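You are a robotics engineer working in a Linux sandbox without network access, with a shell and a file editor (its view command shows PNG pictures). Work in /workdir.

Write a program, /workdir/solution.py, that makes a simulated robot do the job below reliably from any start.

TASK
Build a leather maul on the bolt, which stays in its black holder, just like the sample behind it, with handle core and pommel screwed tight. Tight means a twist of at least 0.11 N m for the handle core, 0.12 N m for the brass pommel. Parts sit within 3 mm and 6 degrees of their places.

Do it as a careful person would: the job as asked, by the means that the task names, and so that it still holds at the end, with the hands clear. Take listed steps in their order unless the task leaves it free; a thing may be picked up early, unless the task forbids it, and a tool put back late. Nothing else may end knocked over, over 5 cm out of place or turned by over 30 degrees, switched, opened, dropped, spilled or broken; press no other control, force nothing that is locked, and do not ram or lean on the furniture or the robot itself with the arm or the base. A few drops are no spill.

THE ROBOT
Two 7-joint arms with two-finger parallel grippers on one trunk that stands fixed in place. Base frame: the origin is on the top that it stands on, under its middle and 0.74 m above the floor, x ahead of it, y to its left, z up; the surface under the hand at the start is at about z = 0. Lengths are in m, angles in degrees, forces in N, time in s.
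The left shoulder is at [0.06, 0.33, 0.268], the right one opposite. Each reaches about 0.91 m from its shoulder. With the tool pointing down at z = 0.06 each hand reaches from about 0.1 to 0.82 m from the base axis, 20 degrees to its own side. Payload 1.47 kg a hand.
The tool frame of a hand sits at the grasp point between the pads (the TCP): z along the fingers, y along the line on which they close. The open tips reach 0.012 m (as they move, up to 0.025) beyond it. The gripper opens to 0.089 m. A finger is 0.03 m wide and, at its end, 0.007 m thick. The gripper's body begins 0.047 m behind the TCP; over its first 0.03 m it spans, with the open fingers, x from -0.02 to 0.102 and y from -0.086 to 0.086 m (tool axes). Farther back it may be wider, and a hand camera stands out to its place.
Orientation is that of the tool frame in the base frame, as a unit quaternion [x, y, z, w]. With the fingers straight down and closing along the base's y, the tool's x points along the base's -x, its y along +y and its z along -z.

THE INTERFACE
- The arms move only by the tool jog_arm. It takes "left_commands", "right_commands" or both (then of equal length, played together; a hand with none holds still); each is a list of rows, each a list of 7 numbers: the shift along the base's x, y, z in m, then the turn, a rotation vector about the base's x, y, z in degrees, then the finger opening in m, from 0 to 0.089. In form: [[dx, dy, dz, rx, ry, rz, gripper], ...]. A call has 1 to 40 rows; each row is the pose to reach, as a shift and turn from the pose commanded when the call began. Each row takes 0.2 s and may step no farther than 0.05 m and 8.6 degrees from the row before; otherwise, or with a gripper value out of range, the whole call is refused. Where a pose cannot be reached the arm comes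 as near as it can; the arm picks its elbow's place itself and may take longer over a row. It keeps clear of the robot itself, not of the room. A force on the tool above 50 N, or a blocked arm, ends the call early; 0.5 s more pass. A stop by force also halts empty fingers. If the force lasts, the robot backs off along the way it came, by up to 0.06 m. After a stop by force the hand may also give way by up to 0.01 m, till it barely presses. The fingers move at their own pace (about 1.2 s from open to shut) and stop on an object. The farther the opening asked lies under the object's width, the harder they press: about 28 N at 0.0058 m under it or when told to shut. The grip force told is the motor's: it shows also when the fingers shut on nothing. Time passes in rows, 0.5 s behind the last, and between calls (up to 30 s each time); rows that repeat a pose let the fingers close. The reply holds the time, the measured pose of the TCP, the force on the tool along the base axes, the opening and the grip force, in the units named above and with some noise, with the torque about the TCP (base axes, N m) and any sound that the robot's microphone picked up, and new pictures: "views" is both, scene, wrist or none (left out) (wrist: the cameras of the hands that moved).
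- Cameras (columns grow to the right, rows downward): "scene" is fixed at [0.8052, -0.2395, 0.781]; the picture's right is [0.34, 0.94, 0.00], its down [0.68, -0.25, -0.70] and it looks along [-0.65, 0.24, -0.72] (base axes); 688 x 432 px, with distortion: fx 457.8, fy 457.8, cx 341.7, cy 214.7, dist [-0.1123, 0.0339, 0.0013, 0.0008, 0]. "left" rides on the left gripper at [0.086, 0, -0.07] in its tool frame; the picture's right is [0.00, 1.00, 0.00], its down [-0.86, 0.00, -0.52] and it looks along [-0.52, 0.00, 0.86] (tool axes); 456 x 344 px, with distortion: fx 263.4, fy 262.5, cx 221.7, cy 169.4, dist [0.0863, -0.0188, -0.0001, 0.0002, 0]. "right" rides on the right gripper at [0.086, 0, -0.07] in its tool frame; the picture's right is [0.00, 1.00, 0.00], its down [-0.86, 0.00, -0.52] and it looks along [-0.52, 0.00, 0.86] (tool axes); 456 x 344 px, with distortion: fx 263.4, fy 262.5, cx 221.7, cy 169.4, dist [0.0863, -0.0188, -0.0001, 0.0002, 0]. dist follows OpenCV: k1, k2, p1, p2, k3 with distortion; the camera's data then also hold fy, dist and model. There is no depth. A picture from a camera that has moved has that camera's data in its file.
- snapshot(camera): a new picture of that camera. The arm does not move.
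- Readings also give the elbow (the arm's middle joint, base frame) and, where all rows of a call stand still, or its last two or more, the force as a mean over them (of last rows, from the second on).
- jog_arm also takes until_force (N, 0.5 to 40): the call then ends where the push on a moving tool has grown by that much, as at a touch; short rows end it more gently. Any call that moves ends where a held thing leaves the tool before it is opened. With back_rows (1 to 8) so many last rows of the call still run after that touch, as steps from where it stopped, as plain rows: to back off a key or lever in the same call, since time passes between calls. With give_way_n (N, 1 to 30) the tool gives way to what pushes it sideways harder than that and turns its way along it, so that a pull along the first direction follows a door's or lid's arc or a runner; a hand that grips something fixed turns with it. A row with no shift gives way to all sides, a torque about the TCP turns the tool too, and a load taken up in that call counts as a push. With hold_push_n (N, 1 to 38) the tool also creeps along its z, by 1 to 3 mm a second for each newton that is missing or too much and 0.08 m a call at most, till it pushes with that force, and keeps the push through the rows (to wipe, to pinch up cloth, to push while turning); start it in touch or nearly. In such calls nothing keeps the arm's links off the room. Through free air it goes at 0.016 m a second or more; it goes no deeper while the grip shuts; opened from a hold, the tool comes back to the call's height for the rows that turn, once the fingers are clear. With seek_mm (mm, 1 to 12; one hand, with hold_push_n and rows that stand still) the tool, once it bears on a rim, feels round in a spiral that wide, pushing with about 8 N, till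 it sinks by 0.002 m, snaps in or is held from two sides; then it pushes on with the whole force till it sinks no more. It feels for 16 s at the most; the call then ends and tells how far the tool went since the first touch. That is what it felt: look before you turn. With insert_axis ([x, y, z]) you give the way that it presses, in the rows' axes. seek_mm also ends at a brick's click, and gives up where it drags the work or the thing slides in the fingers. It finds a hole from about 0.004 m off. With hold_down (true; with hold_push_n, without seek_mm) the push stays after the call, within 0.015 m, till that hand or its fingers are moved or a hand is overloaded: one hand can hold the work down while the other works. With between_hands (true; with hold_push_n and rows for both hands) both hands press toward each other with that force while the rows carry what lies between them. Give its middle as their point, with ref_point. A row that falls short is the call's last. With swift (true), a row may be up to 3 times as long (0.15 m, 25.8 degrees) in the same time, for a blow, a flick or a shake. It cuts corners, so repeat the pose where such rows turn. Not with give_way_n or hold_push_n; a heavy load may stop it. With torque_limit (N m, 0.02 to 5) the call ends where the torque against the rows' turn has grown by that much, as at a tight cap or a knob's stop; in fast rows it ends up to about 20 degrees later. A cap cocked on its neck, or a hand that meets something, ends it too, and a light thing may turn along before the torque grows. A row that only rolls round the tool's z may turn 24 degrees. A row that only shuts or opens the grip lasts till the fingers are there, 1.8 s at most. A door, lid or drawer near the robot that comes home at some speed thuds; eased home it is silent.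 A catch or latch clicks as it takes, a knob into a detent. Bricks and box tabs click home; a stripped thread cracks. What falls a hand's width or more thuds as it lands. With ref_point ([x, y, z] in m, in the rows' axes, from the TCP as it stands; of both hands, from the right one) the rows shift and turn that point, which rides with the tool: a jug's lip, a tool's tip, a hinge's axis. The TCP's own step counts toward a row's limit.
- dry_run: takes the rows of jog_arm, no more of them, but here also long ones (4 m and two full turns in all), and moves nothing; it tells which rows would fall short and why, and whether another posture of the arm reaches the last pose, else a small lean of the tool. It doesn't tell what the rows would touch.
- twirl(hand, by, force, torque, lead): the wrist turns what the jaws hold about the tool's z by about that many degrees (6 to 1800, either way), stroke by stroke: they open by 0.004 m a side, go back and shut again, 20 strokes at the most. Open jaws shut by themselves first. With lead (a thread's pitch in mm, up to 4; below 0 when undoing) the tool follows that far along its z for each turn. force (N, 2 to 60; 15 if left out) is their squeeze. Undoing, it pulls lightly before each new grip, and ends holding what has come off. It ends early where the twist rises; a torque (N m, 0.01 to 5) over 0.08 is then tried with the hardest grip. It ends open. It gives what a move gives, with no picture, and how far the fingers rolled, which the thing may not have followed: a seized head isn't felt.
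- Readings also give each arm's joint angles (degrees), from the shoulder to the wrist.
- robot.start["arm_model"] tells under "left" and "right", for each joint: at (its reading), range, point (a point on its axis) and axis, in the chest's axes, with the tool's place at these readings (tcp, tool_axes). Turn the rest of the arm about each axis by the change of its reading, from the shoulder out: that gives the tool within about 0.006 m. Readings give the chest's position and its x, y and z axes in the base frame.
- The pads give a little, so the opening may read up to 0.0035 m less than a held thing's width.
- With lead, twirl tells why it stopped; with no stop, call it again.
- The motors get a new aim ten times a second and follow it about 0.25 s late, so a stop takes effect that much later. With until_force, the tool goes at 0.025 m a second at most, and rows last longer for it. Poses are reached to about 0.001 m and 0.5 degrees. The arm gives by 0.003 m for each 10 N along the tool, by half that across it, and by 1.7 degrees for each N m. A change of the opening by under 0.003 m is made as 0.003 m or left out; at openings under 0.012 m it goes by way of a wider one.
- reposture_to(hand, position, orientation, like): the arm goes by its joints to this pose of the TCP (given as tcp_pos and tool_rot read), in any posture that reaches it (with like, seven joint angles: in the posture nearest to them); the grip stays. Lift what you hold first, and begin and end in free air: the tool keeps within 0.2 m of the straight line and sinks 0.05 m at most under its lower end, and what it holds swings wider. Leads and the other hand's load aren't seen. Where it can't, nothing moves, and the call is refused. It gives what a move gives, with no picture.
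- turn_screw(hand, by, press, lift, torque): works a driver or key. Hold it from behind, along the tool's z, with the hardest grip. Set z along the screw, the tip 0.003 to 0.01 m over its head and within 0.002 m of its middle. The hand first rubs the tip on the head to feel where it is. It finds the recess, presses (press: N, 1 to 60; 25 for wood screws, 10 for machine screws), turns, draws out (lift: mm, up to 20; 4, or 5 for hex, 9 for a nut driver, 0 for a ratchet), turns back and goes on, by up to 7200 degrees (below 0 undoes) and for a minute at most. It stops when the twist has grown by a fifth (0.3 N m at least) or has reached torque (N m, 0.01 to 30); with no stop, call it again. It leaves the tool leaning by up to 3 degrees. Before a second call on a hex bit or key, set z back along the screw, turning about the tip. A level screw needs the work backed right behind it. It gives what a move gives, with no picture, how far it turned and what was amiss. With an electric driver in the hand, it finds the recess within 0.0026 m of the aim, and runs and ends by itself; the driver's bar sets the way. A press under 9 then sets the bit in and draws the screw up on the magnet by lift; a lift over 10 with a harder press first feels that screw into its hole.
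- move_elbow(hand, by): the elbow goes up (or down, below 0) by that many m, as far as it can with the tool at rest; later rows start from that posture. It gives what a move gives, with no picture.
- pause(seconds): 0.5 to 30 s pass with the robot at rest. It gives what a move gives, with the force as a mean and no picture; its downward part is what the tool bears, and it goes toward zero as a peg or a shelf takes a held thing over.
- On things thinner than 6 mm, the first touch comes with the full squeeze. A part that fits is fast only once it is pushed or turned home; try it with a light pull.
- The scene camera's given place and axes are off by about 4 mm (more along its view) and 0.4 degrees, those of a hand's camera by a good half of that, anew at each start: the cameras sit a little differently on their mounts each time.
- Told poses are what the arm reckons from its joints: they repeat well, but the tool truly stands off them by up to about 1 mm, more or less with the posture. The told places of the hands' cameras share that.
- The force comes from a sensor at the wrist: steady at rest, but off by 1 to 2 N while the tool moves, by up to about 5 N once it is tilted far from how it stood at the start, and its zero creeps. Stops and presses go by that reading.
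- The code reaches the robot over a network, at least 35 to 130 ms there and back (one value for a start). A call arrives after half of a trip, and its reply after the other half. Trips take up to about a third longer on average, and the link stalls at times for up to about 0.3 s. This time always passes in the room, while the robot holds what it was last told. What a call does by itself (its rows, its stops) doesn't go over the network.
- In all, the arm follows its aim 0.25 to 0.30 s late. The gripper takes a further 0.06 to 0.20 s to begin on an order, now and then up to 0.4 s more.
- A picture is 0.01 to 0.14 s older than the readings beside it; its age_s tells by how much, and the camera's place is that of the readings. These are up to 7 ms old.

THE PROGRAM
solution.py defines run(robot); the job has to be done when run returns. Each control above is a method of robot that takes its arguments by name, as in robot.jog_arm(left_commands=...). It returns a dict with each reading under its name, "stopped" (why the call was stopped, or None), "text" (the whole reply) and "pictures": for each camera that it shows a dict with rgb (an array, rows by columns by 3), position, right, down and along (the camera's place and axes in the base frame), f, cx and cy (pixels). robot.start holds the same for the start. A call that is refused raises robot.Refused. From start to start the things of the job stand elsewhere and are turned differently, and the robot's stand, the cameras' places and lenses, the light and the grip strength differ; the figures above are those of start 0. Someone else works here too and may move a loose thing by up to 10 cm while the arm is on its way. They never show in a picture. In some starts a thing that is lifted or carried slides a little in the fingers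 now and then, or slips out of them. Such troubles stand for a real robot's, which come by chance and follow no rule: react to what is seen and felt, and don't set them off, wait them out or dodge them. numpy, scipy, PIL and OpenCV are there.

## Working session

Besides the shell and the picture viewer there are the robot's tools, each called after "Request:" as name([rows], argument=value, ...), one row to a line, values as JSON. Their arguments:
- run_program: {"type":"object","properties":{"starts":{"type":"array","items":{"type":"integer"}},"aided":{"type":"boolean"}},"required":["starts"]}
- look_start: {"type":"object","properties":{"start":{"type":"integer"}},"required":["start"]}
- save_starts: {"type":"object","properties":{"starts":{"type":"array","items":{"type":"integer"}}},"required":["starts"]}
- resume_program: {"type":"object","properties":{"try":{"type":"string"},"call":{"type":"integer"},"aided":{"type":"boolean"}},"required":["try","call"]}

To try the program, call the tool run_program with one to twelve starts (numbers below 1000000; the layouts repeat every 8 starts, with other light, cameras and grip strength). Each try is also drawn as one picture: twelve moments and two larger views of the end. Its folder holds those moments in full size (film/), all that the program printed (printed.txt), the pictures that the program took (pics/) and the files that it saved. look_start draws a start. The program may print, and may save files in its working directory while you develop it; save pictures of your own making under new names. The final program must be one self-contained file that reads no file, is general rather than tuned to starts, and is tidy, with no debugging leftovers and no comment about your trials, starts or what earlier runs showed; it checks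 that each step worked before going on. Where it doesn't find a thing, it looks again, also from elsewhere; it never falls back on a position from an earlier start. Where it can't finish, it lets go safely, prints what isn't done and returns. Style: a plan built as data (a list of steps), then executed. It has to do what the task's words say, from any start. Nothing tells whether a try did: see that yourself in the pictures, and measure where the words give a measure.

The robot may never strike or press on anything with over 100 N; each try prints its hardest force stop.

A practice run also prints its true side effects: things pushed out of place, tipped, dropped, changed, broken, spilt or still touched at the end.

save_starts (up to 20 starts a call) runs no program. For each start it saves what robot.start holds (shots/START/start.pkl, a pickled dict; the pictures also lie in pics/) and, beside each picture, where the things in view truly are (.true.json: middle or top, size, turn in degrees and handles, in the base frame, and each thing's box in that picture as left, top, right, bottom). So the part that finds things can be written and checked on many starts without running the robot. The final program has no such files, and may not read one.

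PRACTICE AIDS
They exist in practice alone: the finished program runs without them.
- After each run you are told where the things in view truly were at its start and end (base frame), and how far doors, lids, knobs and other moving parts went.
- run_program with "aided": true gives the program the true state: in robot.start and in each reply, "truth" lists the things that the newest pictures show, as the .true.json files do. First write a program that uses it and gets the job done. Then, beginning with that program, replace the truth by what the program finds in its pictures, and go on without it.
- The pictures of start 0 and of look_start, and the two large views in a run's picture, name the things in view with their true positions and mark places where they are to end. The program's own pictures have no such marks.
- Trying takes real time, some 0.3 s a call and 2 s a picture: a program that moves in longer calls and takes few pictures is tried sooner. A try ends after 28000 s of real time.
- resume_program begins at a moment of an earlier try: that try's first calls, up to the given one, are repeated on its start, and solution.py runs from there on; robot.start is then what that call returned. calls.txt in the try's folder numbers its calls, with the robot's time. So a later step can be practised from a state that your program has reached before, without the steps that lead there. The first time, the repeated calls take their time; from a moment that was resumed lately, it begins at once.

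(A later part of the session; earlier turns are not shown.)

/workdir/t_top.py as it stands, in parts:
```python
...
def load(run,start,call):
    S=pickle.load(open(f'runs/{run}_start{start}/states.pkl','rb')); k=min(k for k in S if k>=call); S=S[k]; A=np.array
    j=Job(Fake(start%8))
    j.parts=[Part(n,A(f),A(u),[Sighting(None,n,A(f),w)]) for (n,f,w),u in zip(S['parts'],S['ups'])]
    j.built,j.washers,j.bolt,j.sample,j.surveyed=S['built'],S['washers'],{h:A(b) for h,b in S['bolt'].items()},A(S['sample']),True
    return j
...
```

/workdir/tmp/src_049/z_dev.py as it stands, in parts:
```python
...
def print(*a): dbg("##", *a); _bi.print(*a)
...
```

```bash
cd /workdir && cat src/a_kin.py
```

```text
"""Build a leather maul on its bolt, like the sample behind it.

The hand cameras find the bolt and the loose parts and read the order of the washers off the sample.
Then the steps of PLAN, at the end of this file, are done one by one. Each step checks its own result
and is tried again, after a fresh look, if a part was moved, slid in the fingers or fell.

Lengths are in m, angles in degrees, forces in N and twists in N m.
"""
import heapq
from dataclasses import dataclass, field

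import cv2
import numpy as np
from scipy.ndimage import maximum_filter
from scipy.optimize import least_squares
from scipy.spatial.transform import Rotation

HANDS = ("right", "left")
UP = np.array([0.0, 0.0, 1.0])


class Failed(Exception):
    """A step could not be done."""


# --------------------------------------------------------------------------------------------
# The arms. Figures are those of the right arm with all joints at zero, from its shoulder;
# the left arm is its mirror image.
# --------------------------------------------------------------------------------------------

SHOULDER = np.array([0.06, -0.33, 0.268])
MIRROR = {"right": np.array([1.0, 1.0, 1.0]), "left": np.array([1.0, -1.0, 1.0])}
ELBOW = np.array([0.0525, 0.0, 0.293])
WRIST = np.array([-0.025, 0.0, 0.6355])
TCP = np.array([-0.101, 0.0, 0.8825])
JOINT_POINTS = (np.zeros(3), np.zeros(3), np.zeros(3), ELBOW, WRIST, WRIST, TCP)
TOOL_FLIP = np.array([-1.0, -1.0, 1.0])
JOINT_LOW = np.array([-165.0, -105.0, -165.0, 30.0, -150.0, -80.0, -160.0])
JOINT_HIGH = np.array([165.0, 105.0, 165.0, 174.0, 150.0, 150.0, 160.0])
PARKED = np.array([95.0, 0.0, -125.0, 90.0, 0.0, 90.0, 0.0])
PALM_DEPTH = 0.047
FULL_OPENING = 0.089

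LINK_CAPSULES = (
    (1, (0, 0, -0.08), (0, -0.003, 0), 0.050),
    (2, (0, 0.03, 0), (0, 0.085, 0), 0.052),
    (2, (0, 0.088, 0.03), (0, 0.085, 0.10), 0.044),
    (2, (0, 0.05, 0.12), (0, 0, 0.14), 0.048),
    (3, (0, 0, 0.18), (0.0525, 0.02, 0.293), 0.052),
    (4, (0.0525, -0.02, 0.293), (0.0525, -0.07, 0.293), 0.050),
    (4, (0.01, -0.065, 0.31), (-0.025, -0.05, 0.35), 0.046),
    (4, (-0.025, 0, 0.37), (-0.025, 0, 0.49), 0.043),
    (5, (-0.025, -0.03, 0.53), (-0.025, -0.065, 0.57), 0.034),
    (5, (-0.025, -0.06, 0.60), (-0.025, -0.055, 0.6355), 0.038),
    (6, (-0.025, -0.025, 0.6355), (-0.025, 0.008, 0.6355), 0.045),
    (6, (-0.06, 0, 0.625), (-0.095, 0, 0.62), 0.044),
    (6, (-0.101, 0, 0.645), (-0.101, 0, 0.7325), 0.040),
)


def other_hand(hand):
    return HANDS[1 - HANDS.index(hand)]


def beads(start, end, radius, spacing=0.035):
    """Spheres (x, y, z, radius) along a line."""
    count = int(np.ceil(np.linalg.norm(np.subtract(end, start)) / spacing)) + 1
    return np.column_stack([np.linspace(start, end, count), np.full(count, radius)])


LINK_SPHERES = np.vstack([beads(*capsule[1:]) for capsule in LINK_CAPSULES])
LINK_OF_SPHERE = np.concatenate([[c[0]] * len(beads(*c[1:])) for c in LINK_CAPSULES])


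def unit(v):
    return v / np.maximum(np.linalg.norm(v, axis=-1, keepdims=True), 1e-12)


def dot(a, b):
    return np.sum(a * b, axis=-1)


def wrap(degrees):
    return (degrees + 180.0) % 360.0 - 180.0


def turn(axis, degrees):
    """Rotation matrices about the y or z axis, for any array of angles."""
    c, s = np.cos(np.radians(degrees)), np.sin(np.radians(degrees))
    o, i = np.zeros_like(c), np.ones_like(c)
    cells = {"y": [c, o, s, o, i, o, -s, o, c], "z": [c, -s, o, s, c, o, o, o, i]}[axis]
    return np.stack(cells, axis=-1).reshape(np.shape(c) + (3, 3))


def tool_axes(yaw, tilt=0.0):
    """Fingers down, the camera on the side of `yaw`; a tilt leans the hand away from it."""
    return turn("z", yaw) @ np.diag([1.0, -1.0, -1.0]) @ turn("y", tilt)


def link_frames(joints):
    """Rotation and shift of each link of the right arm, for an array of postures."""
    rot = np.broadcast_to(np.eye(3), (len(joints), 3, 3))
    pos = np.broadcast_to(SHOULDER, (len(joints), 3))
    frames = []
    for i, point in enumerate(JOINT_POINTS):
        turned = rot @ turn("zy"[i % 2], joints[:, i])
        rot, pos = turned, pos + (rot - turned) @ point
        frames.append((rot, pos))
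    return frames


def forward(hand, joints):
    """Places and axes of the tool for an array of postures."""
    rot, pos = link_frames(np.atleast_2d(joints))[-1]
    mirror = MIRROR[hand]
    return (rot @ TCP + pos) * mirror, rot * TOOL_FLIP * np.outer(mirror, mirror)


def inverse(hand, pos, axes, swing, flipped):
    """Postures that reach the poses, or NaN. `swing` sets the wrist round the tool's axis."""
    mirror = MIRROR[hand]
    rot7 = axes * np.outer(mirror, mirror) * TOOL_FLIP
    z6 = rot7[..., 2]
    reach = pos * mirror - SHOULDER
    inward = unit(dot(reach, z6)[..., None] * z6 - reach)
    angle = np.radians(swing)[..., None]
    x6 = np.cos(angle) * inward + np.sin(angle) * np.cross(z6, inward)
    y6 = np.cross(z6, x6)
    q7 = np.arctan2(dot(rot7[..., 0], y6), dot(rot7[..., 0], x6))
    wrist = reach + (WRIST - TCP)[0] * x6 + (WRIST - TCP)[2] * z6
    fore = WRIST - ELBOW
    with np.errstate(invalid="ignore", divide="ignore"):
        bend = np.arccos((dot(wrist, wrist) - ELBOW @ ELBOW - fore @ fore)
                         / (2 * np.linalg.norm(ELBOW) * np.linalg.norm(fore)))
        q4 = bend + np.arctan2(ELBOW[0], ELBOW[2]) - np.arctan2(fore[0], fore[2])
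        rot4 = turn("y", np.degrees(q4))
        local = ELBOW + rot4 @ fore
        slope = np.arctan2(local[..., 0], local[..., 2])
        line = unit(wrist)
        across = unit(y6 - dot(y6, line)[..., None] * line)
        share = (-dot(y6, line) / dot(y6, across) / np.tan(q4 - slope))[..., None]
        outward = share * across + np.sqrt(1 - share ** 2) * np.cross(across, line)
    rot3 = np.stack([outward, np.cross(line, outward), line], axis=-1) @ turn("y", -np.degrees(slope))
    sign = np.where(flipped, -1.0, 1.0)
    q1 = np.arctan2(sign * rot3[..., 1, 2], sign * rot3[..., 0, 2])
    q2 = sign * np.arccos(np.clip(rot3[..., 2, 2], -1, 1))
    q3 = np.arctan2(sign * rot3[..., 2, 1], -sign * rot3[..., 2, 0])
    rest = np.swapaxes(rot3 @ rot4, -1, -2) @ np.stack(np.broadcast_arrays(x6, y6, z6), axis=-1)
    q5 = np.arctan2(-rest[..., 0, 1], rest[..., 1, 1])
    q6 = np.arctan2(-rest[..., 2, 0], rest[..., 2, 2])
    return np.degrees(np.stack(np.broadcast_arrays(q1, q2, q3, q4, q5, q6, q7), axis=-1))


def in_range(joints):
    return np.all((joints >= JOINT_LOW) & (joints <= JOINT_HIGH), axis=-1)


def tip_reach(opening):
    """How far the finger tips stand out beyond the TCP; they swing on 55 mm links."""
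    return np.sqrt(0.055 ** 2 - (opening / 2 - 0.009) ** 2) - 0.030


def hand_spheres(opening):
    """The gripper as spheres in the tool frame; the first two mark the middles of the pads."""
    tip, pad = tip_reach(opening), opening / 2
    pads = [(0, side * (pad + 0.002), tip - 0.014, 0.002) for side in (-1, 1)]
    half = [(x, pad + 0.0035, tip - 0.004, 0.004) for x in (-0.0115, 0.0, 0.0115)]
    half += [(x, pad + 0.005, tip - 0.016, 0.007) for x in (-0.009, 0.009)]
    half += [(x, pad + 0.007, tip - 0.032, 0.009) for x in (-0.008, 0.008)]
    half += [(0, pad + 0.013, tip - 0.046, 0.015), (0, pad + 0.024, tip - 0.060, 0.013),
             (0, 0.046 + 0.32 * opening, -0.04 - 0.33 * opening, 0.013),
             (0, 0.032, -0.067, 0.022), (0, 0.023, -0.095, 0.030), (0, 0.012, -0.130, 0.038),
             (0, 0.044, -0.168, 0.015)]
    middle = [(0, 0, -0.067, 0.022), (-0.041, 0, -0.100, 0.025), (-0.041, 0, -0.125, 0.025),
              (0.087, 0, -0.072, 0.022), (0.055, 0, -0.100, 0.012)]
    half = np.array(half)
    return np.vstack([pads, half, half * [1, -1, 1, 1], middle])


def arm_spheres(hand, joints, tool_spheres):
    """Centres (posture, sphere, 3) and radii of the links' spheres, then of the tool's."""
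    frames = link_frames(joints)
    centres = [LINK_SPHERES[LINK_OF_SPHERE == i + 1, :3] @ np.swapaxes(rot, 1, 2) + pos[:, None]
               for i, (rot, pos) in enumerate(frames[:6])]
    rot, pos = frames[6]
    on_tool = tool_spheres[:, :3] * MIRROR[hand] * TOOL_FLIP + TCP
    centres.append(on_tool @ np.swapaxes(rot, 1, 2) + pos[:, None])
    radii = np.concatenate([LINK_SPHERES[:, 3], tool_spheres[:, 3]])
    return np.concatenate(centres, axis=1) * MIRROR[hand], radii


# --------------------------------------------------------------------------------------------
# Free space and paths through it
# --------------------------------------------------------------------------------------------

WALL_X = -0.175
# The robot keeps GUARD from its own arms and stays outside the balls round their bases;
# the middles of its pads keep PAD_GUARD from those balls.
GUARD, PAD_GUARD = 0.011, 0.024
BASE_BALLS = np.array([(x, y, z, radius) for y in (-0.33, 0.33) for x, z, radius in (
    (0.033, 0.081, 0.063), (0.074, 0.063, 0.064), (0.068, 0.135, 0.053))])
TRUNK_SPHERES = np.vstack([beads((0, 0, 0.10), (-0.14, 0, 0.85), 0.020, 0.025),
                           beads((-0.07, 0.008, 0.092), (0.048, 0.008, 0.092), 0.022, 0.02),
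                           beads((-0.07, -0.008, 0.092), (0.048, -0.008, 0.092), 0.022, 0.02), BASE_BALLS])
TRUNK_PILLARS = [(0, 0, 0.050, 0.047), (0, 0, 0.042, 0.085)] + [
    (0.06, y, radius, top) for y in (-0.33, 0.33) for radius, top in ((0.064, 0.012), (0.047, 0.32))]
NEIGHBOURS = ((0.42, 0.07), (0.55, 0.33))   # beyond this |y|, other work stands this high


def sphere_gaps(centres, radii, others, other_radii):
    squares = (dot(centres, centres)[..., None] + dot(others, others)[..., None, :]
               - 2 * centres @ np.swapaxes(others, -1, -2))
    return np.sqrt(np.maximum(squares, 0)) - radii[:, None] - other_radii


def pillar_gaps(centres, radii, pillars):
    """Gaps to upright cylinders (x, y, radius, top) that stand on the bench."""
    aside = np.hypot(centres[..., 0, None] - pillars[:, 0],
                     centres[..., 1, None] - pillars[:, 1]) - pillars[:, 2]
    above = centres[..., 2, None] - pillars[:, 3]
    outside = np.hypot(np.maximum(aside, 0), np.maximum(above, 0))
    return outside + np.minimum(np.maximum(aside, above), 0) - radii[:, None]


class Space:
    """What one arm has to keep clear of, given the other arm's posture."""

    def __init__(self, hand, other_joints, pillars):
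        self.hand = hand
        centres, radii = arm_spheres(other_hand(hand), other_joints[None], hand_spheres(FULL_OPENING))
        self.spheres = np.vstack([TRUNK_SPHERES, np.column_stack([centres[0], radii + GUARD])])
        self.pillars = np.array(TRUNK_PILLARS + list(pillars), float)

    def gaps(self, joints, tool_spheres, bench=True):
        """The gap at each posture to each obstacle. The links are known less exactly than the hand."""
        centres, radii = arm_spheres(self.hand, np.atleast_2d(joints), tool_spheres)
        link = np.concatenate([LINK_OF_SPHERE, np.full(len(tool_spheres), 7)])
        own, outer, moving = link <= 2, link >= 5, link >= 2
        own_radii, radii = radii[own] + GUARD, radii + np.where(link < 7, 0.004, 0.0)
        c, r, pads = centres[:, moving], radii[moving], centres[:, link == 7][:, :2]
        gaps = [sphere_gaps(c, r, self.spheres[:, :3], self.spheres[:, 3]).min(axis=(1, 2)),
                sphere_gaps(centres[:, outer], radii[outer], centres[:, own], own_radii).min(axis=(1, 2)),
                sphere_gaps(pads, np.full(2, PAD_GUARD), BASE_BALLS[:, :3], BASE_BALLS[:, 3]).min(axis=(1, 2)),
                (c[..., 0] - r - WALL_X).min(axis=1)]
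        for beyond, height in NEIGHBOURS:
            gaps.append((np.maximum(beyond - np.abs(c[..., 1]), c[..., 2] - height) - r).min(axis=1))
        solid = np.ones(len(r), bool) if bench else r > 0.01
        gaps.append((c[:, solid, 2] - r[solid]).min(axis=1))
        return np.column_stack([*gaps, pillar_gaps(centres[:, outer], radii[outer], self.pillars).min(axis=1)])

    def clearance(self, joints, tool_spheres, bench=True):
        return self.gaps(joints, tool_spheres, bench).min(axis=1)


def stopovers(hand, start, goal, rng, count):
    """Postures with the fingers down that a path may pass through."""
    ends, _ = forward(hand, np.array([start, goal]))
    pos = rng.uniform((0.16, -0.36, 0.16), (0.48, 0.36, 0.40), (count, 3))
    near = ends[rng.integers(0, 2, count)] + rng.uniform((0, -0.06, 0), (0.16, 0.06, 0.25), (count, 3))
    pos = np.where(rng.random((count, 1)) < 0.5, near, pos)
    joints = inverse(hand, pos, tool_axes(np.zeros(count)), rng.uniform(-30, 30, count),
                     rng.random(count) < 0.5)
    share = np.clip(rng.uniform(-0.5, 1.5, count), 0, 1)
    joints[:, 6] = start[6] + share * (goal[6] - start[6])
    return joints[in_range(joints)]


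def find_path(space, start, goal, tool_spheres, rng, direct=True, margin=0.025):
    """Postures from start to goal between which the joints can move straight, or None.

    Near an end that has less room than the margin, the path may have as little as that end."""
    ends = np.array([start, goal])
    end_pos, _ = forward(space.hand, ends)
    end_gaps = space.gaps(ends, tool_spheres)
    end_gaps = np.minimum(end_gaps, np.maximum(end_gaps.min(axis=1, keepdims=True), 0.007))
    end_gaps = np.minimum(0.7 * end_gaps, end_gaps - 0.002)

    def clear(joints):
        pos, _ = forward(space.hand, joints)
        away = np.linalg.norm(pos[:, None] - end_pos, axis=2, keepdims=True)
        need = np.minimum(margin, (end_gaps + 0.1 * away).min(axis=1))
        return (space.gaps(joints, tool_spheres) >= need).all(axis=1)

    def line_clear(a, b):
        line = np.linspace(a, b, int(np.abs(b - a).max() / 1.5) + 3)
        return clear(line[::6]).all() and clear(line).all()

    if direct and line_clear(start, goal):
        return [goal]
    for count in (200, 600):
        nodes = stopovers(space.hand, start, goal, rng, count)
        nodes = np.vstack([ends, nodes[clear(nodes)]])
        heights = forward(space.hand, nodes)[0][:, 2]
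        cost = np.linalg.norm((nodes[:, None] - nodes) * [1, 1, 0.7, 1, 0.5, 0.5, 0.2], axis=2)
        cost += 10 + 50 * heights
        queue, came_from = [(0.0, 0.0, 0, 0)], {}
        for _ in range(4 * count):
            if not queue:
                break
            _, spent, node, parent = heapq.heappop(queue)
            if node in came_from or (node and not line_clear(nodes[parent], nodes[node])):
                continue
            came_from[node] = parent
            if node == 1:
                path = []
                while node:
                    path.insert(0, nodes[node])
                    node = came_from[node]
                return path
            for i in set(range(1 if node else 2, len(nodes))) - set(came_from):
                ahead = 0.0 if i == 1 else 1.5 * cost[i, 1]
                heapq.heappush(queue, (spent + cost[node, i] + ahead, spent + cost[node, i], i, node))
    return [goal] if line_clear(start, goal) else None
```

```bash
cd /workdir && sed -n 283,325p src/e_job.py; cat src/z_dev.py; ls; for n in 555 562 566 568 580 582; do python3 - <<EOF
import json
d=json.load(open('runs/049_start80/pics/${n}_right.json'))
print($n,{k:(v if not isinstance(v,list) else [round(x,3) for x in v]) for k,v in d.items() if k in('position','right','down','along','time_s','age_s')})
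EOF
done
```

```text
    def plan_grasp(self, parts):
        """One of the parts and the way to it, or a neighbour that is better put aside first."""
        cost, part, reach = self.best_grasp(parts)
        if reach is None or reach.clearance < GOOD_CLEARANCE:
            for neighbour in self.parts:
                near = [p for p in parts if p.distance(neighbour) < 0.072 and not p.rests_on(neighbour)]
                if near and neighbour not in parts and self.best_grasp(near, [neighbour])[0] < cost - 50:
                    other = self.best_grasp([neighbour])
                    if other[0] < cost:
                        return other[1:]
        if reach is None and parts[0].fallen:
            self.parts.remove(parts[0])
            self.doubted.append(parts[0])
            raise Mishap(f"what looks like the {parts[0].name} lies out of reach")
        if reach is None:
            raise Failed(f"the {parts[0].name} is out of reach")
        return part, reach

    def take(self, part, reach):
        rig, hand, name, planned = self.rig, reach.hand, part.name, part.foot
        rig.set_fingers(hand, width_of(part.shape) + PLAY)
        view = self.approach(reach, planned, but=[part])
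        if not view or part not in self.parts or part.name != name or np.linalg.norm(part.foot - planned) > 0.004:
            raise Mishap(f"the {name}, or something near it, is not where it was")
        rig.follow(hand, reach.postures[1:2])
        try:
            self.close_on(part, self.confirm(part, [view, rig.look(hand)]), reach)
        finally:
            self.back_out(reach)

    def confirm(self, part, views):
        """The part's exact place in the last, close picture, if it is still there and lies as was thought."""
        view = views[-1]
        fit = part.fit([view], reaches=WIDE_SEARCH)
        if (part.fallen or fit.score < 0.5) and self.note_fallen(part.name, [], views, area_round(part.foot, 0.02)):
            raise Mishap(f"the {part.name} does not lie as was thought")
        if part.shape.flips and not part.fallen:
            flipped = Part(part.name, part.foot + part.shape.height * UP, -UP)
            if flipped.fit([view], reaches=WIDE_SEARCH).score > max(fit.score + 0.1, 0.4):
                self.note(flipped)
                raise Mishap(f"the {part.name} lies upside down")
        least = 0.22 if part.name == POMMEL else 0.35   # the dome has a soft outline


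# ---- development wrapper (not part of the final program)
import pickle as _pk, time as _time, traceback as _tb, builtins as _bi
np.set_printoptions(precision=1, suppress=True, linewidth=200)
_f = open("dbg.txt", "w")
def dbg(*a): _f.write(" ".join(map(str, a)) + "\n"); _f.flush()
def print(*a): dbg("##", *a); _bi.print(*a)
_N = [0]; _T0 = _time.time(); _views = []
_call = Rig.call
def _logged(self, control, **k):
    _N[0] += 1
    try: r = _call(self, control, **k)
    except Exception as e:
        dbg(_N[0], control, "EXC", e, np.array(k.get("position", [0])) * 1000, np.round(k.get("like", [0]))); raise
    if control == "snapshot": dbg(_N[0], "snap", k["camera"]); return r
    h = k.get("hand") or ("left" if "left_commands" in k else "right")
    ex = {a: b for a, b in k.items() if a not in ("hand", "position", "orientation", "like") and not a.endswith("commands")}
    if "like" in k: ex["dq"] = int(np.abs(self.joints(h) - k["like"]).max())
    if h + "_commands" in k: c = k[h + "_commands"]; ex["n"] = len(c); ex["d"] = (np.array(c[-1]) * [1e3, 1e3, 1e3, 1, 1, 1, 1e3]).round(1).tolist()
    dbg(_N[0], "%.1f" % self.state["time_s"], control[:5], h[0], self.pos(h) * 1000, self.joints(h).round().astype(int), "F", self.read(h, "wrist_force"), "T", (self.read(h, "ft_torque") * 1000).round().astype(int), "g %.1f/%.0f" % (self.gap(h) * 1000, self.read(h, "gripper_force")), str(ex).replace("'", ""), r or "")
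    extra = [l for l in self.state["text"].split("\n") if not l.startswith(("left_", "right_", "time_s", "chest")) and l.strip()]
    if extra and (r or control not in ("reposture_to",) and (len(ex) > 3 or control != "jog_arm") or any(not l.startswith(("left joints allow", "right joints allow")) for l in extra)): dbg("     >", " | ".join(extra)[:500])
    return r
Rig.call = _logged
_ERR = []
def _track(name):
    f = getattr(Rig, name)
    def g(self, hand, *a, **k):
        r = f(self, hand, *a, **k)
        _ERR.append((name, hand, _N[0], self.pos(hand) - self.aim[hand][0], Rotation.from_matrix(self.axes(hand) @ self.aim[hand][1].T).as_rotvec(degrees=True), r, dict(k)))
        return r
    setattr(Rig, name, g)
_track("jog"); _track("follow")
_twist = Rig.twist
def _twist2(self, *a):
    r = _twist(self, *a); dbg("  twist %.0f" % (r * 1000)); return r
Rig.twist = _twist2
_slide = slide_between
def slide_between(*a):
    r = _slide(*a); dbg("  slide", r); return r
_look = Rig.look
def _look2(self, hand):
    v = _look(self, hand); v.n = _N[0]
    j = _JOB[0]
    _views.append(dict(n=_N[0], hand=hand, pic=dict(self.state["pictures"][hand], position=v.told_pos), gap=self.gap(hand), mount=self.mount[hand], wood=v.wood, pos=self.pos(hand), axes=self.axes(hand),
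                       hold=None if j.hold is None else dict(vars(j.hold), seen=None), built=list(j.built), bolt=dict(j.bolt), fixtures=j.fixtures(), parts=[(p.name, p.foot) for p in j.parts], by=_tb.extract_stack()[-2].name))
    return v
Rig.look = _look2
_JOB = [None]; _STATES = {}
def _state(j):
    return dict(ups=[p.up.tolist() for p in j.parts], parts=[(p.name, p.foot.tolist(), p.weight) for p in j.parts], built=list(j.built), washers=j.washers, bolt={h: b.tolist() for h, b in j.bolt.items()},
                sample=None if j.sample is None else j.sample.tolist(), mount={h: m.tolist() for h, m in j.rig.mount.items()}, wood={h: None if m is None else m.tolist() for h, m in j.rig.wood.items()},
                opening=dict(j.rig.opening), strays={h: [np.mean(s, axis=0).tolist()] * 20 if s else [] for h, s in j.rig.strays.items()}, hold=None if j.hold is None else {k: (v.tolist() if isinstance(v, np.ndarray) else v) for k, v in vars(j.hold).items() if k != 'seen'})
_init = Job.__init__
def _init2(self, robot):
    _init(self, robot); _JOB[0] = self
Job.__init__ = _init2
def _wrap(name):
    f = getattr(Job, name)
    def g(self, *a, **k):
        if name in ("thread", "screw", "inspect", "tighten", "search"):
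            _STATES[_N[0]] = _state(self)
            dbg("=====", name, *a, "after call", _N[0], "real %.0f" % (_time.time() - _T0))
        r = f(self, *a, **k)
        if name == "plan_grasp": dbg("  grasp", r[0].name, r[0].foot[:2] * 1000, r[1].hand, "tilt", r[1].tilt, "clear %.0f" % (r[1].clearance * 1000), r[1].postures[0].round().astype(int))
        if name == "see_held": dbg("  held", (r - self.hold.foot) * 1000)
        if name == "search": dbg("  found", [(p.name, (p.foot * 1000).round().tolist(), p.up.round(2).tolist()) for p in self.named(a[0])])
        if name == "free_spot": dbg("  spot", r[0] * 1000, "tilt", r[1].tilt, "standing", standing_tilt(self.hold.up), "clear %.0f" % (r[1].clearance * 1000))
        if name == "stack_lead": dbg("  lead %.2f" % r)
        if name == "lower": dbg("  above %.1f" % (r * 1000))
        if name == "survey":
            dbg("  bolt", {h: b * 1000 for h, b in self.bolt.items()}, "sample", self.sample * 1000, [w[:3] for w in self.washers])
            dbg("  parts", "; ".join("%s %d %d w%.1f" % (p.name, *p.foot[:2] * 1000, p.weight) for p in self.parts))
        return r
    setattr(Job, name, g)
    PLAN[:] = [(w, g if act is f else act, *rest) for w, act, *rest in PLAN]
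for _n in ("thread", "screw", "inspect", "plan_grasp", "survey", "see_held", "lower", "tighten", "search", "free_spot", "stack_lead"):
    if hasattr(Job, _n): _wrap(_n)
def _restore(robot, S):
    j = Job(robot); A = np.array
    j.parts = [Part(n, A(f), A(u), [Sighting(None, n, A(f), w)]) for (n, f, w), u in zip(S["parts"], S.get("ups", [UP] * 30))]
    j.built, j.washers, j.bolt, j.sample, j.surveyed = S["built"], S["washers"], {h: A(b) for h, b in S["bolt"].items()}, A(S["sample"]), True
    j.rig.mount = {h: A(m) for h, m in S["mount"].items()}; j.rig.wood = {h: A(m) for h, m in S["wood"].items()}; j.rig.opening = S["opening"]; j.rig.strays = S.get("strays", j.rig.strays)
    if S["hold"]: j.hold = Hold(**{k: (A(v) if isinstance(v, list) else v) for k, v in S["hold"].items() if k not in ("tilt", "seen")})
    return j
_run = run
def run(robot):
    try:
        if "_experiment" in globals(): _experiment(robot)
        else: _run(robot)
    except Exception:
        dbg(_tb.format_exc()); _bi.print(_tb.format_exc()[-600:])
    finally:
        if _JOB[0]: _STATES[_N[0]] = _state(_JOB[0])
        _pk.dump(_ERR, open("err.pkl", "wb")); _pk.dump(_views, open("views.pkl", "wb")); _pk.dump(_STATES, open("states.pkl", "wb"))
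        dbg("end real %.0f" % (_time.time() - _T0))
__pycache__
arm.py
base.py
build.sh
dev.py
edit.py
exp.sh
fake.py
geo.py
kin.py
mexp.py
mont.py
ov.py
pics
runs
shots
solution.py
src
start0
sumry.py
t_ba.py
t_c.py
t_cf.py
t_cl.py
t_co.py
t_co2.py
t_col.py
t_col2.py
t_det.py
t_e.py
t_f.py
t_g.py
t_h.py
t_k.py
t_kin.py
t_meas.py
t_nf.py
t_nf2.py
t_p.py
t_pl.py
t_r.py
t_r2.py
t_s.py
t_s2.py
t_s3.py
t_s4.py
t_sh.py
t_sh2.py
t_sh3.py
t_st.py
t_st2.py
t_st3.py
t_st4.py
t_st5.py
t_t.py
t_top.py
t_v.py
t_w.py
tmp
tp.sh
555 {'position': [0.31, -0.0, 0.374], 'right': [-0.004, -1.0, -0.003], 'down': [-0.856, 0.002, 0.518], 'along': [-0.518, 0.005, -0.856], 'age_s': 0.051}
562 {'position': [0.31, 0.0, 0.372], 'right': [-0.0, -1.0, -0.004], 'down': [-0.856, -0.002, 0.517], 'along': [-0.517, 0.004, -0.856], 'age_s': 0.046}
566 {'position': [0.116, 0.132, 0.217], 'right': [-0.821, -0.571, 0.002], 'down': [-0.428, 0.618, 0.659], 'along': [-0.378, 0.54, -0.752], 'age_s': 0.037}
568 {'position': [0.1, 0.141, 0.122], 'right': [-0.819, -0.574, 0.002], 'down': [-0.43, 0.616, 0.66], 'along': [-0.38, 0.54, -0.751], 'age_s': 0.043}
580 {'position': [0.093, 0.119, 0.218], 'right': [-0.94, -0.342, -0.001], 'down': [-0.258, 0.706, 0.659], 'along': [-0.225, 0.62, -0.752], 'age_s': 0.039}
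582 {'position': [0.076, 0.129, 0.122], 'right': [-0.94, -0.341, -0.001], 'down': [-0.258, 0.707, 0.659], 'along': [-0.224, 0.62, -0.752], 'age_s': 0.043}
```

```bash
cd /workdir && python3 - <<'EOF'
import cv2,glob,numpy as np
fs=sorted(glob.glob('runs/049_start80/pics/*_right.png'),key=lambda f:int(f.split('/')[-1].split('_')[0]))[-4:]
ims=[cv2.imread(f) for f in fs]
for im,f in zip(ims,fs): cv2.putText(im,f.split('/')[-1],(5,20),0,0.6,(0,255,255),2)
cv2.imwrite('tmp/m80.png',np.vstack([np.hstack(ims[:2]),np.hstack(ims[2:])]))
rows=[]
for s in range(76,88):
    f=sorted(glob.glob(f'runs/049_start{s}/pics/*.png'),key=lambda f:int(f.split('/')[-1].split('_')[0]))[-1]
    im=cv2.imread(f); im=cv2.resize(im,(456,344)); cv2.putText(im,str(s),(5,24),0,0.8,(0,255,255),2); rows.append(im)
cv2.imwrite('tmp/m049.png',np.vstack([np.hstack(rows[i:i+4]) for i in (0,4,8)]))
EOF
```

```text
(no output)
```

View /workdir/tmp/m80.png

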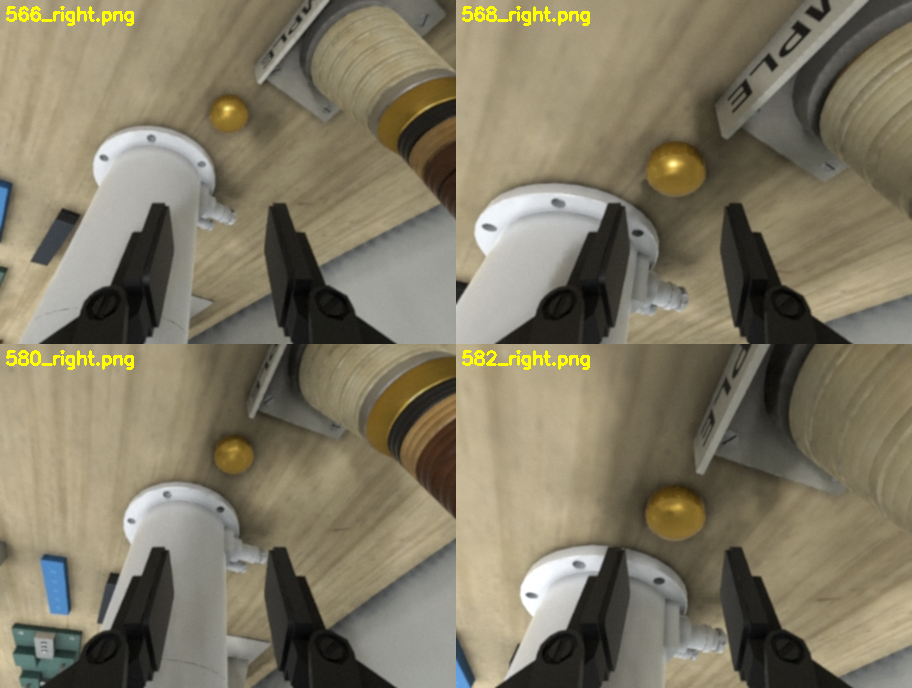

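View /workdir/tmp/m049.png

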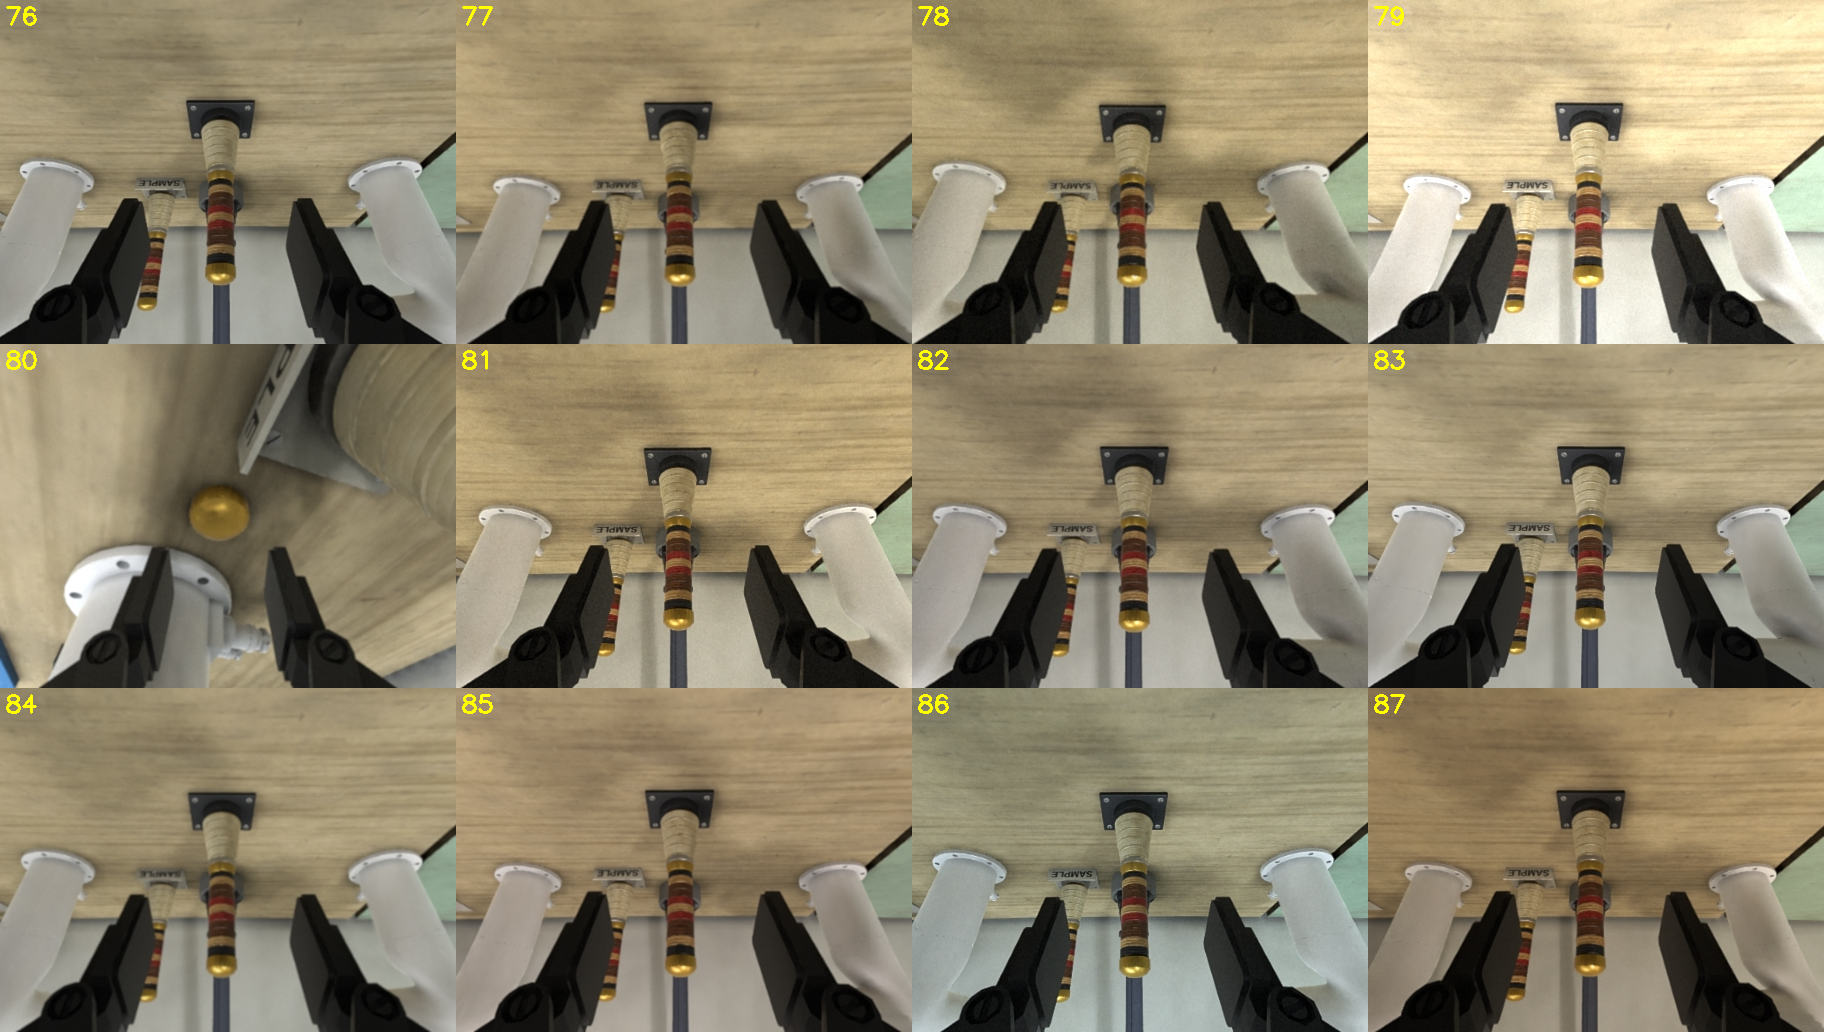

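```bash
cd /workdir && cat > solution.py <<'EOF'
def run(robot):
    print(robot.start["text"][:2500])
EOF
```

```text
(no output)
```

Request:
resume_program(try="049_start80", call=519)

```text
start 80: the program ran to its end; ended at 928 s after 0 calls; force stops 0; side effects: none; picture: runs/050_start80/film.png
truly, at the start (base frame, m): wide brass plate middle [0.24, -0.314, 0.004], turned 92.0 degrees; largest rawhide disc middle [0.234, -0.114, 0.007], turned 112.0 degrees; large rawhide disc middle [0.138, -0.096, 0.007], turned 60.0 degrees; middling rawhide disc middle [0.106, -0.215, 0.007], turned 57.0 degrees; small rawhide disc middle [0.336, -0.086, 0.007], turned 126.0 degrees; smallest rawhide disc middle [0.208, -0.199, 0.007], turned 72.0 degrees; steel spacer middle [0.351, -0.321, 0.004], turned 129.0 degrees; leather washer middle [0.101, 0.114, 0.005], turned 100.0 degrees; leather washer middle [0.356, 0.021, 0.005], turned 120.0 degrees; leather washer middle [0.119, 0.179, 0.005], turned 95.0 degrees; leather washer middle [0.333, 0.329, 0.005], turned 92.0 degrees; leather washer middle [0.242, 0.103, 0.005], turned 126.0 degrees; leather washer middle [0.15, 0.245, 0.005], turned 68.0 degrees; leather washer middle [0.373, 0.211, 0.005], turned 88.0 degrees; leather washer middle [0.33, 0.275, 0.005], turned 105.0 degrees; leather washer middle [0.253, 0.242, 0.005], turned 110.0 degrees
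truly, at the end (base frame, m): largest rawhide disc middle [0.225, 0.0, 0.037], turned 115.0 degrees; large rawhide disc middle [0.225, 0.0, 0.051], turned 72.0 degrees; middling rawhide disc middle [0.226, 0.0, 0.065], turned 74.0 degrees; small rawhide disc middle [0.225, 0.0, 0.079], turned 118.0 degrees; smallest rawhide disc middle [0.226, 0.0, 0.093], turned 79.0 degrees; steel spacer middle [0.225, 0.0, 0.104], turned 126.0 degrees; leather washer middle [0.225, 0.0, 0.22], turned 80.0 degrees; leather washer middle [0.225, 0.0, 0.134], turned 96.0 degrees; leather washer middle [0.225, 0.0, 0.191], turned 75.0 degrees; leather washer middle [0.225, 0.0, 0.153], turned 22.0 degrees; leather washer middle [0.225, 0.0, 0.163], turned 113.0 degrees; leather washer middle [0.225, 0.0, 0.21], turned 47.0 degrees; leather washer middle [0.225, 0.0, 0.182], turned 93.0 degrees; leather washer middle [0.225, 0.0, 0.144], turned 55.0 degrees; leather washer middle [0.225, 0.0, 0.201], turned 100.0 degrees; leather washer middle [0.225, 0.0, 0.172], turned 153.0 degrees
time_s: 927.9
left_tcp_pos: [0.4688, 0.5644, 0.3915]
left_tool_rot: [0.966, 0.258, 0.001, -0.001]
left_wrist_force: [-0.2, 0.3, 0.1]
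left_ft_torque: [-0.03, -0.05, 0.0]
left_finger_gap: 0.0439
left_gripper_force: 0.1
left_joint angles: [81.0, 0.1, -110.8, 90.1, 0.0, 89.9, 0.0]
left_elbow: [0.1059, 0.356, 0.5611]
right_tcp_pos: [0.0393, 0.2254, 0.0314]
right_tool_rot: [0.884, -0.46, -0.078, -0.041]
right_wrist_force: [-0.1, 0.1, 0.4]
right_ft_torque: [-0.05, -0.02, -0.01]
right_finger_gap: 0.0436
right_gripper_force: 0.1
right_joint angles: [58.5, 33.6, 32.8, 115.9, -23.3, 28.8, 160.4]
right_elbow: [0.1399, -0.1451, 0.4879]
right hand out of reach, approached as far as the arm can: row 9 (row 9: the arm would meet the robot's body; short by 0.003 m and 0.0 degrees)
right joints allow a turn about the tool's z of: [0.0, 0.0]
chest position: [-0.0, 0.0, 0.268]
chest axes: [[1.0, 0.0, 0.0], [0.0, 1.0, 0.0], [0.0, 0.0, 1.0]]
```

```bash
cd /workdir && ./build.sh final && cmp solution.py tmp/solution_049.py; sed -n 1,110p src/b_vis.py
```

```text
1855 solution.py

# --------------------------------------------------------------------------------------------
# The parts
# --------------------------------------------------------------------------------------------

@dataclass(frozen=True)
class Shape:
    """A turned part: (radius, height) from its foot up, its bore, and a rod on top."""
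    material: str
    profile: tuple
    bore: float = 0.0
    rod: tuple = None

    @property
    def radius(self):
        return max(r for r, _ in self.profile)

    @property
    def height(self):
        return self.profile[-1][1]

    @property
    def slope(self):
        """How far (radians) its axis dips when it lies on its side."""
        far, length = self.rod or self.profile[1]
        return np.arctan2(self.profile[0][0] - far, length)

    def rest_height(self, rise):
        """How high its foot is when it touches the bench with its axis rising that much (1 is upright)."""
        return max(r * np.sqrt(max(1 - rise ** 2, 0.0)) - z * rise for r, z in self.profile)

    @property
    def flips(self):
        """Whether it can rest upside down and is the wrong way round then."""
        return bool(self.slope) and not self.rod


def ring(material, foot, top, height, bore):
    return Shape(material, ((foot / 2, 0.0), (top / 2, height)), bore / 2)


BANDS, BAND = 11, 0.0095
PLATE, SPACER, CORE, POMMEL = "brass plate", "steel spacer", "handle core", "brass pommel"
DISCS = {f"{size} mm rawhide disc": ring("rawhide", size / 1000, (size - 4) / 1000, 0.014, 0.011)
         for size in (58, 54, 50, 46, 42)}
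WASHERS = {f"{colour} washer": ring(colour, 0.032, 0.032, BAND, 0.015)
           for colour in ("black", "brown", "red", "tan")}
SHAPES = {
    PLATE: ring("brass", 0.048, 0.048, 0.008, 0.0115),
    SPACER: ring("steel", 0.038, 0.038, 0.008, 0.0115),
    CORE: Shape("brass", ((0.0188, 0.0), (0.016, 0.012)), rod=(0.007, 0.116)),
    POMMEL: Shape("brass", ((0.0162, 0.0), (0.0167, 0.012), (0.015, 0.014), (0.0117, 0.0154),
                            (0.007, 0.0164), (0.0014, 0.0168))),
    **DISCS, **WASHERS,
}
HEAD = (PLATE, *DISCS, SPACER)
SEAT, BOLT_TOP, BOLT_RADIUS, BOLT_FLAT = 0.022, 0.1185, 0.005, 0.0038
BOSS = ring("black", 0.062, 0.062, SEAT, 0.020)
CORE_TOP, PITCH = 0.126, 0.0015
CORE_FOOT = SEAT + sum(SHAPES[name].height for name in HEAD)
GRIP_FOOT = CORE_FOOT + SHAPES[CORE].height
SAMPLE_GRIP_FOOT = GRIP_FOOT + 0.0025

# Redness, lightness and blueness against the bench (logarithms), and how much they vary.
TINTS = {
    "black": ((-0.09, -0.95, 0.20), (0.05, 0.28, 0.08)),
    "brown": ((0.21, -0.62, 0.02), (0.08, 0.25, 0.09)),
    "red": ((0.62, -0.68, 0.18), (0.15, 0.25, 0.08)),
    "tan": ((0.10, 0.10, -0.14), (0.05, 0.20, 0.07)),
    "rawhide": ((-0.04, 0.28, 0.05), (0.04, 0.16, 0.06)),
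    "steel": ((-0.09, 0.15, 0.21), (0.04, 0.28, 0.06)),
    "brass": ((0.06, 0.05, -0.47), (0.09, 0.35, 0.15)),
}
EDGE_TINTS = {"black": (-0.03, -1.65, 0.11), "brown": (0.35, -1.31, -0.19),
              "red": (0.98, -1.53, 0.05), "tan": (0.16, -0.42, -0.26)}


# --------------------------------------------------------------------------------------------
# Seeing
# --------------------------------------------------------------------------------------------

class View:
    """A hand camera's picture. `mount` corrects its told place and axes (camera axes)."""

    def __init__(self, picture, opening, mount, wood=None, stray=0.0):
        self.rgb = np.asarray(picture["rgb"], np.float32)
        self.focal = np.array([picture["f"], picture.get("fy", picture["f"])])
        self.centre = np.array([picture["cx"], picture["cy"]])
        self.dist = np.asarray(picture.get("dist", np.zeros(5)), float)
        self.told_pos = np.asarray(picture["position"], float) - stray
        self.told_axes = np.column_stack([picture[k] for k in ("right", "down", "along")])
        self.tool_axes = self.told_axes @ CAMERA_AXES.T
        self.tcp = self.told_pos - self.tool_axes @ CAMERA_PLACE
        self.remount(np.zeros(6))
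        self.free = np.pad(np.ones(np.subtract(self.rgb.shape[:2], 4), np.float32), 2)
        self.mask_fingers(opening)
        self.remount(mount)
        self.wood = self.bench_colour() if wood is None else wood

    def bench_colour(self):
        colours, seen = self.sample(bench_grid(0.0, 0.005, ((0.05, 0.43), (-0.36, 0.36))))
        return np.median(colours[seen], axis=0)

    def tint(self, colours):
        ratio = np.log(np.maximum(colours, 4.0) / self.wood)
        return ratio - ratio[..., 1:2] * [1, 0, 1]

    def brass(self, points):
        """How much like brass the points look, from 0 to 1."""
        colours, seen = self.sample(points)
```

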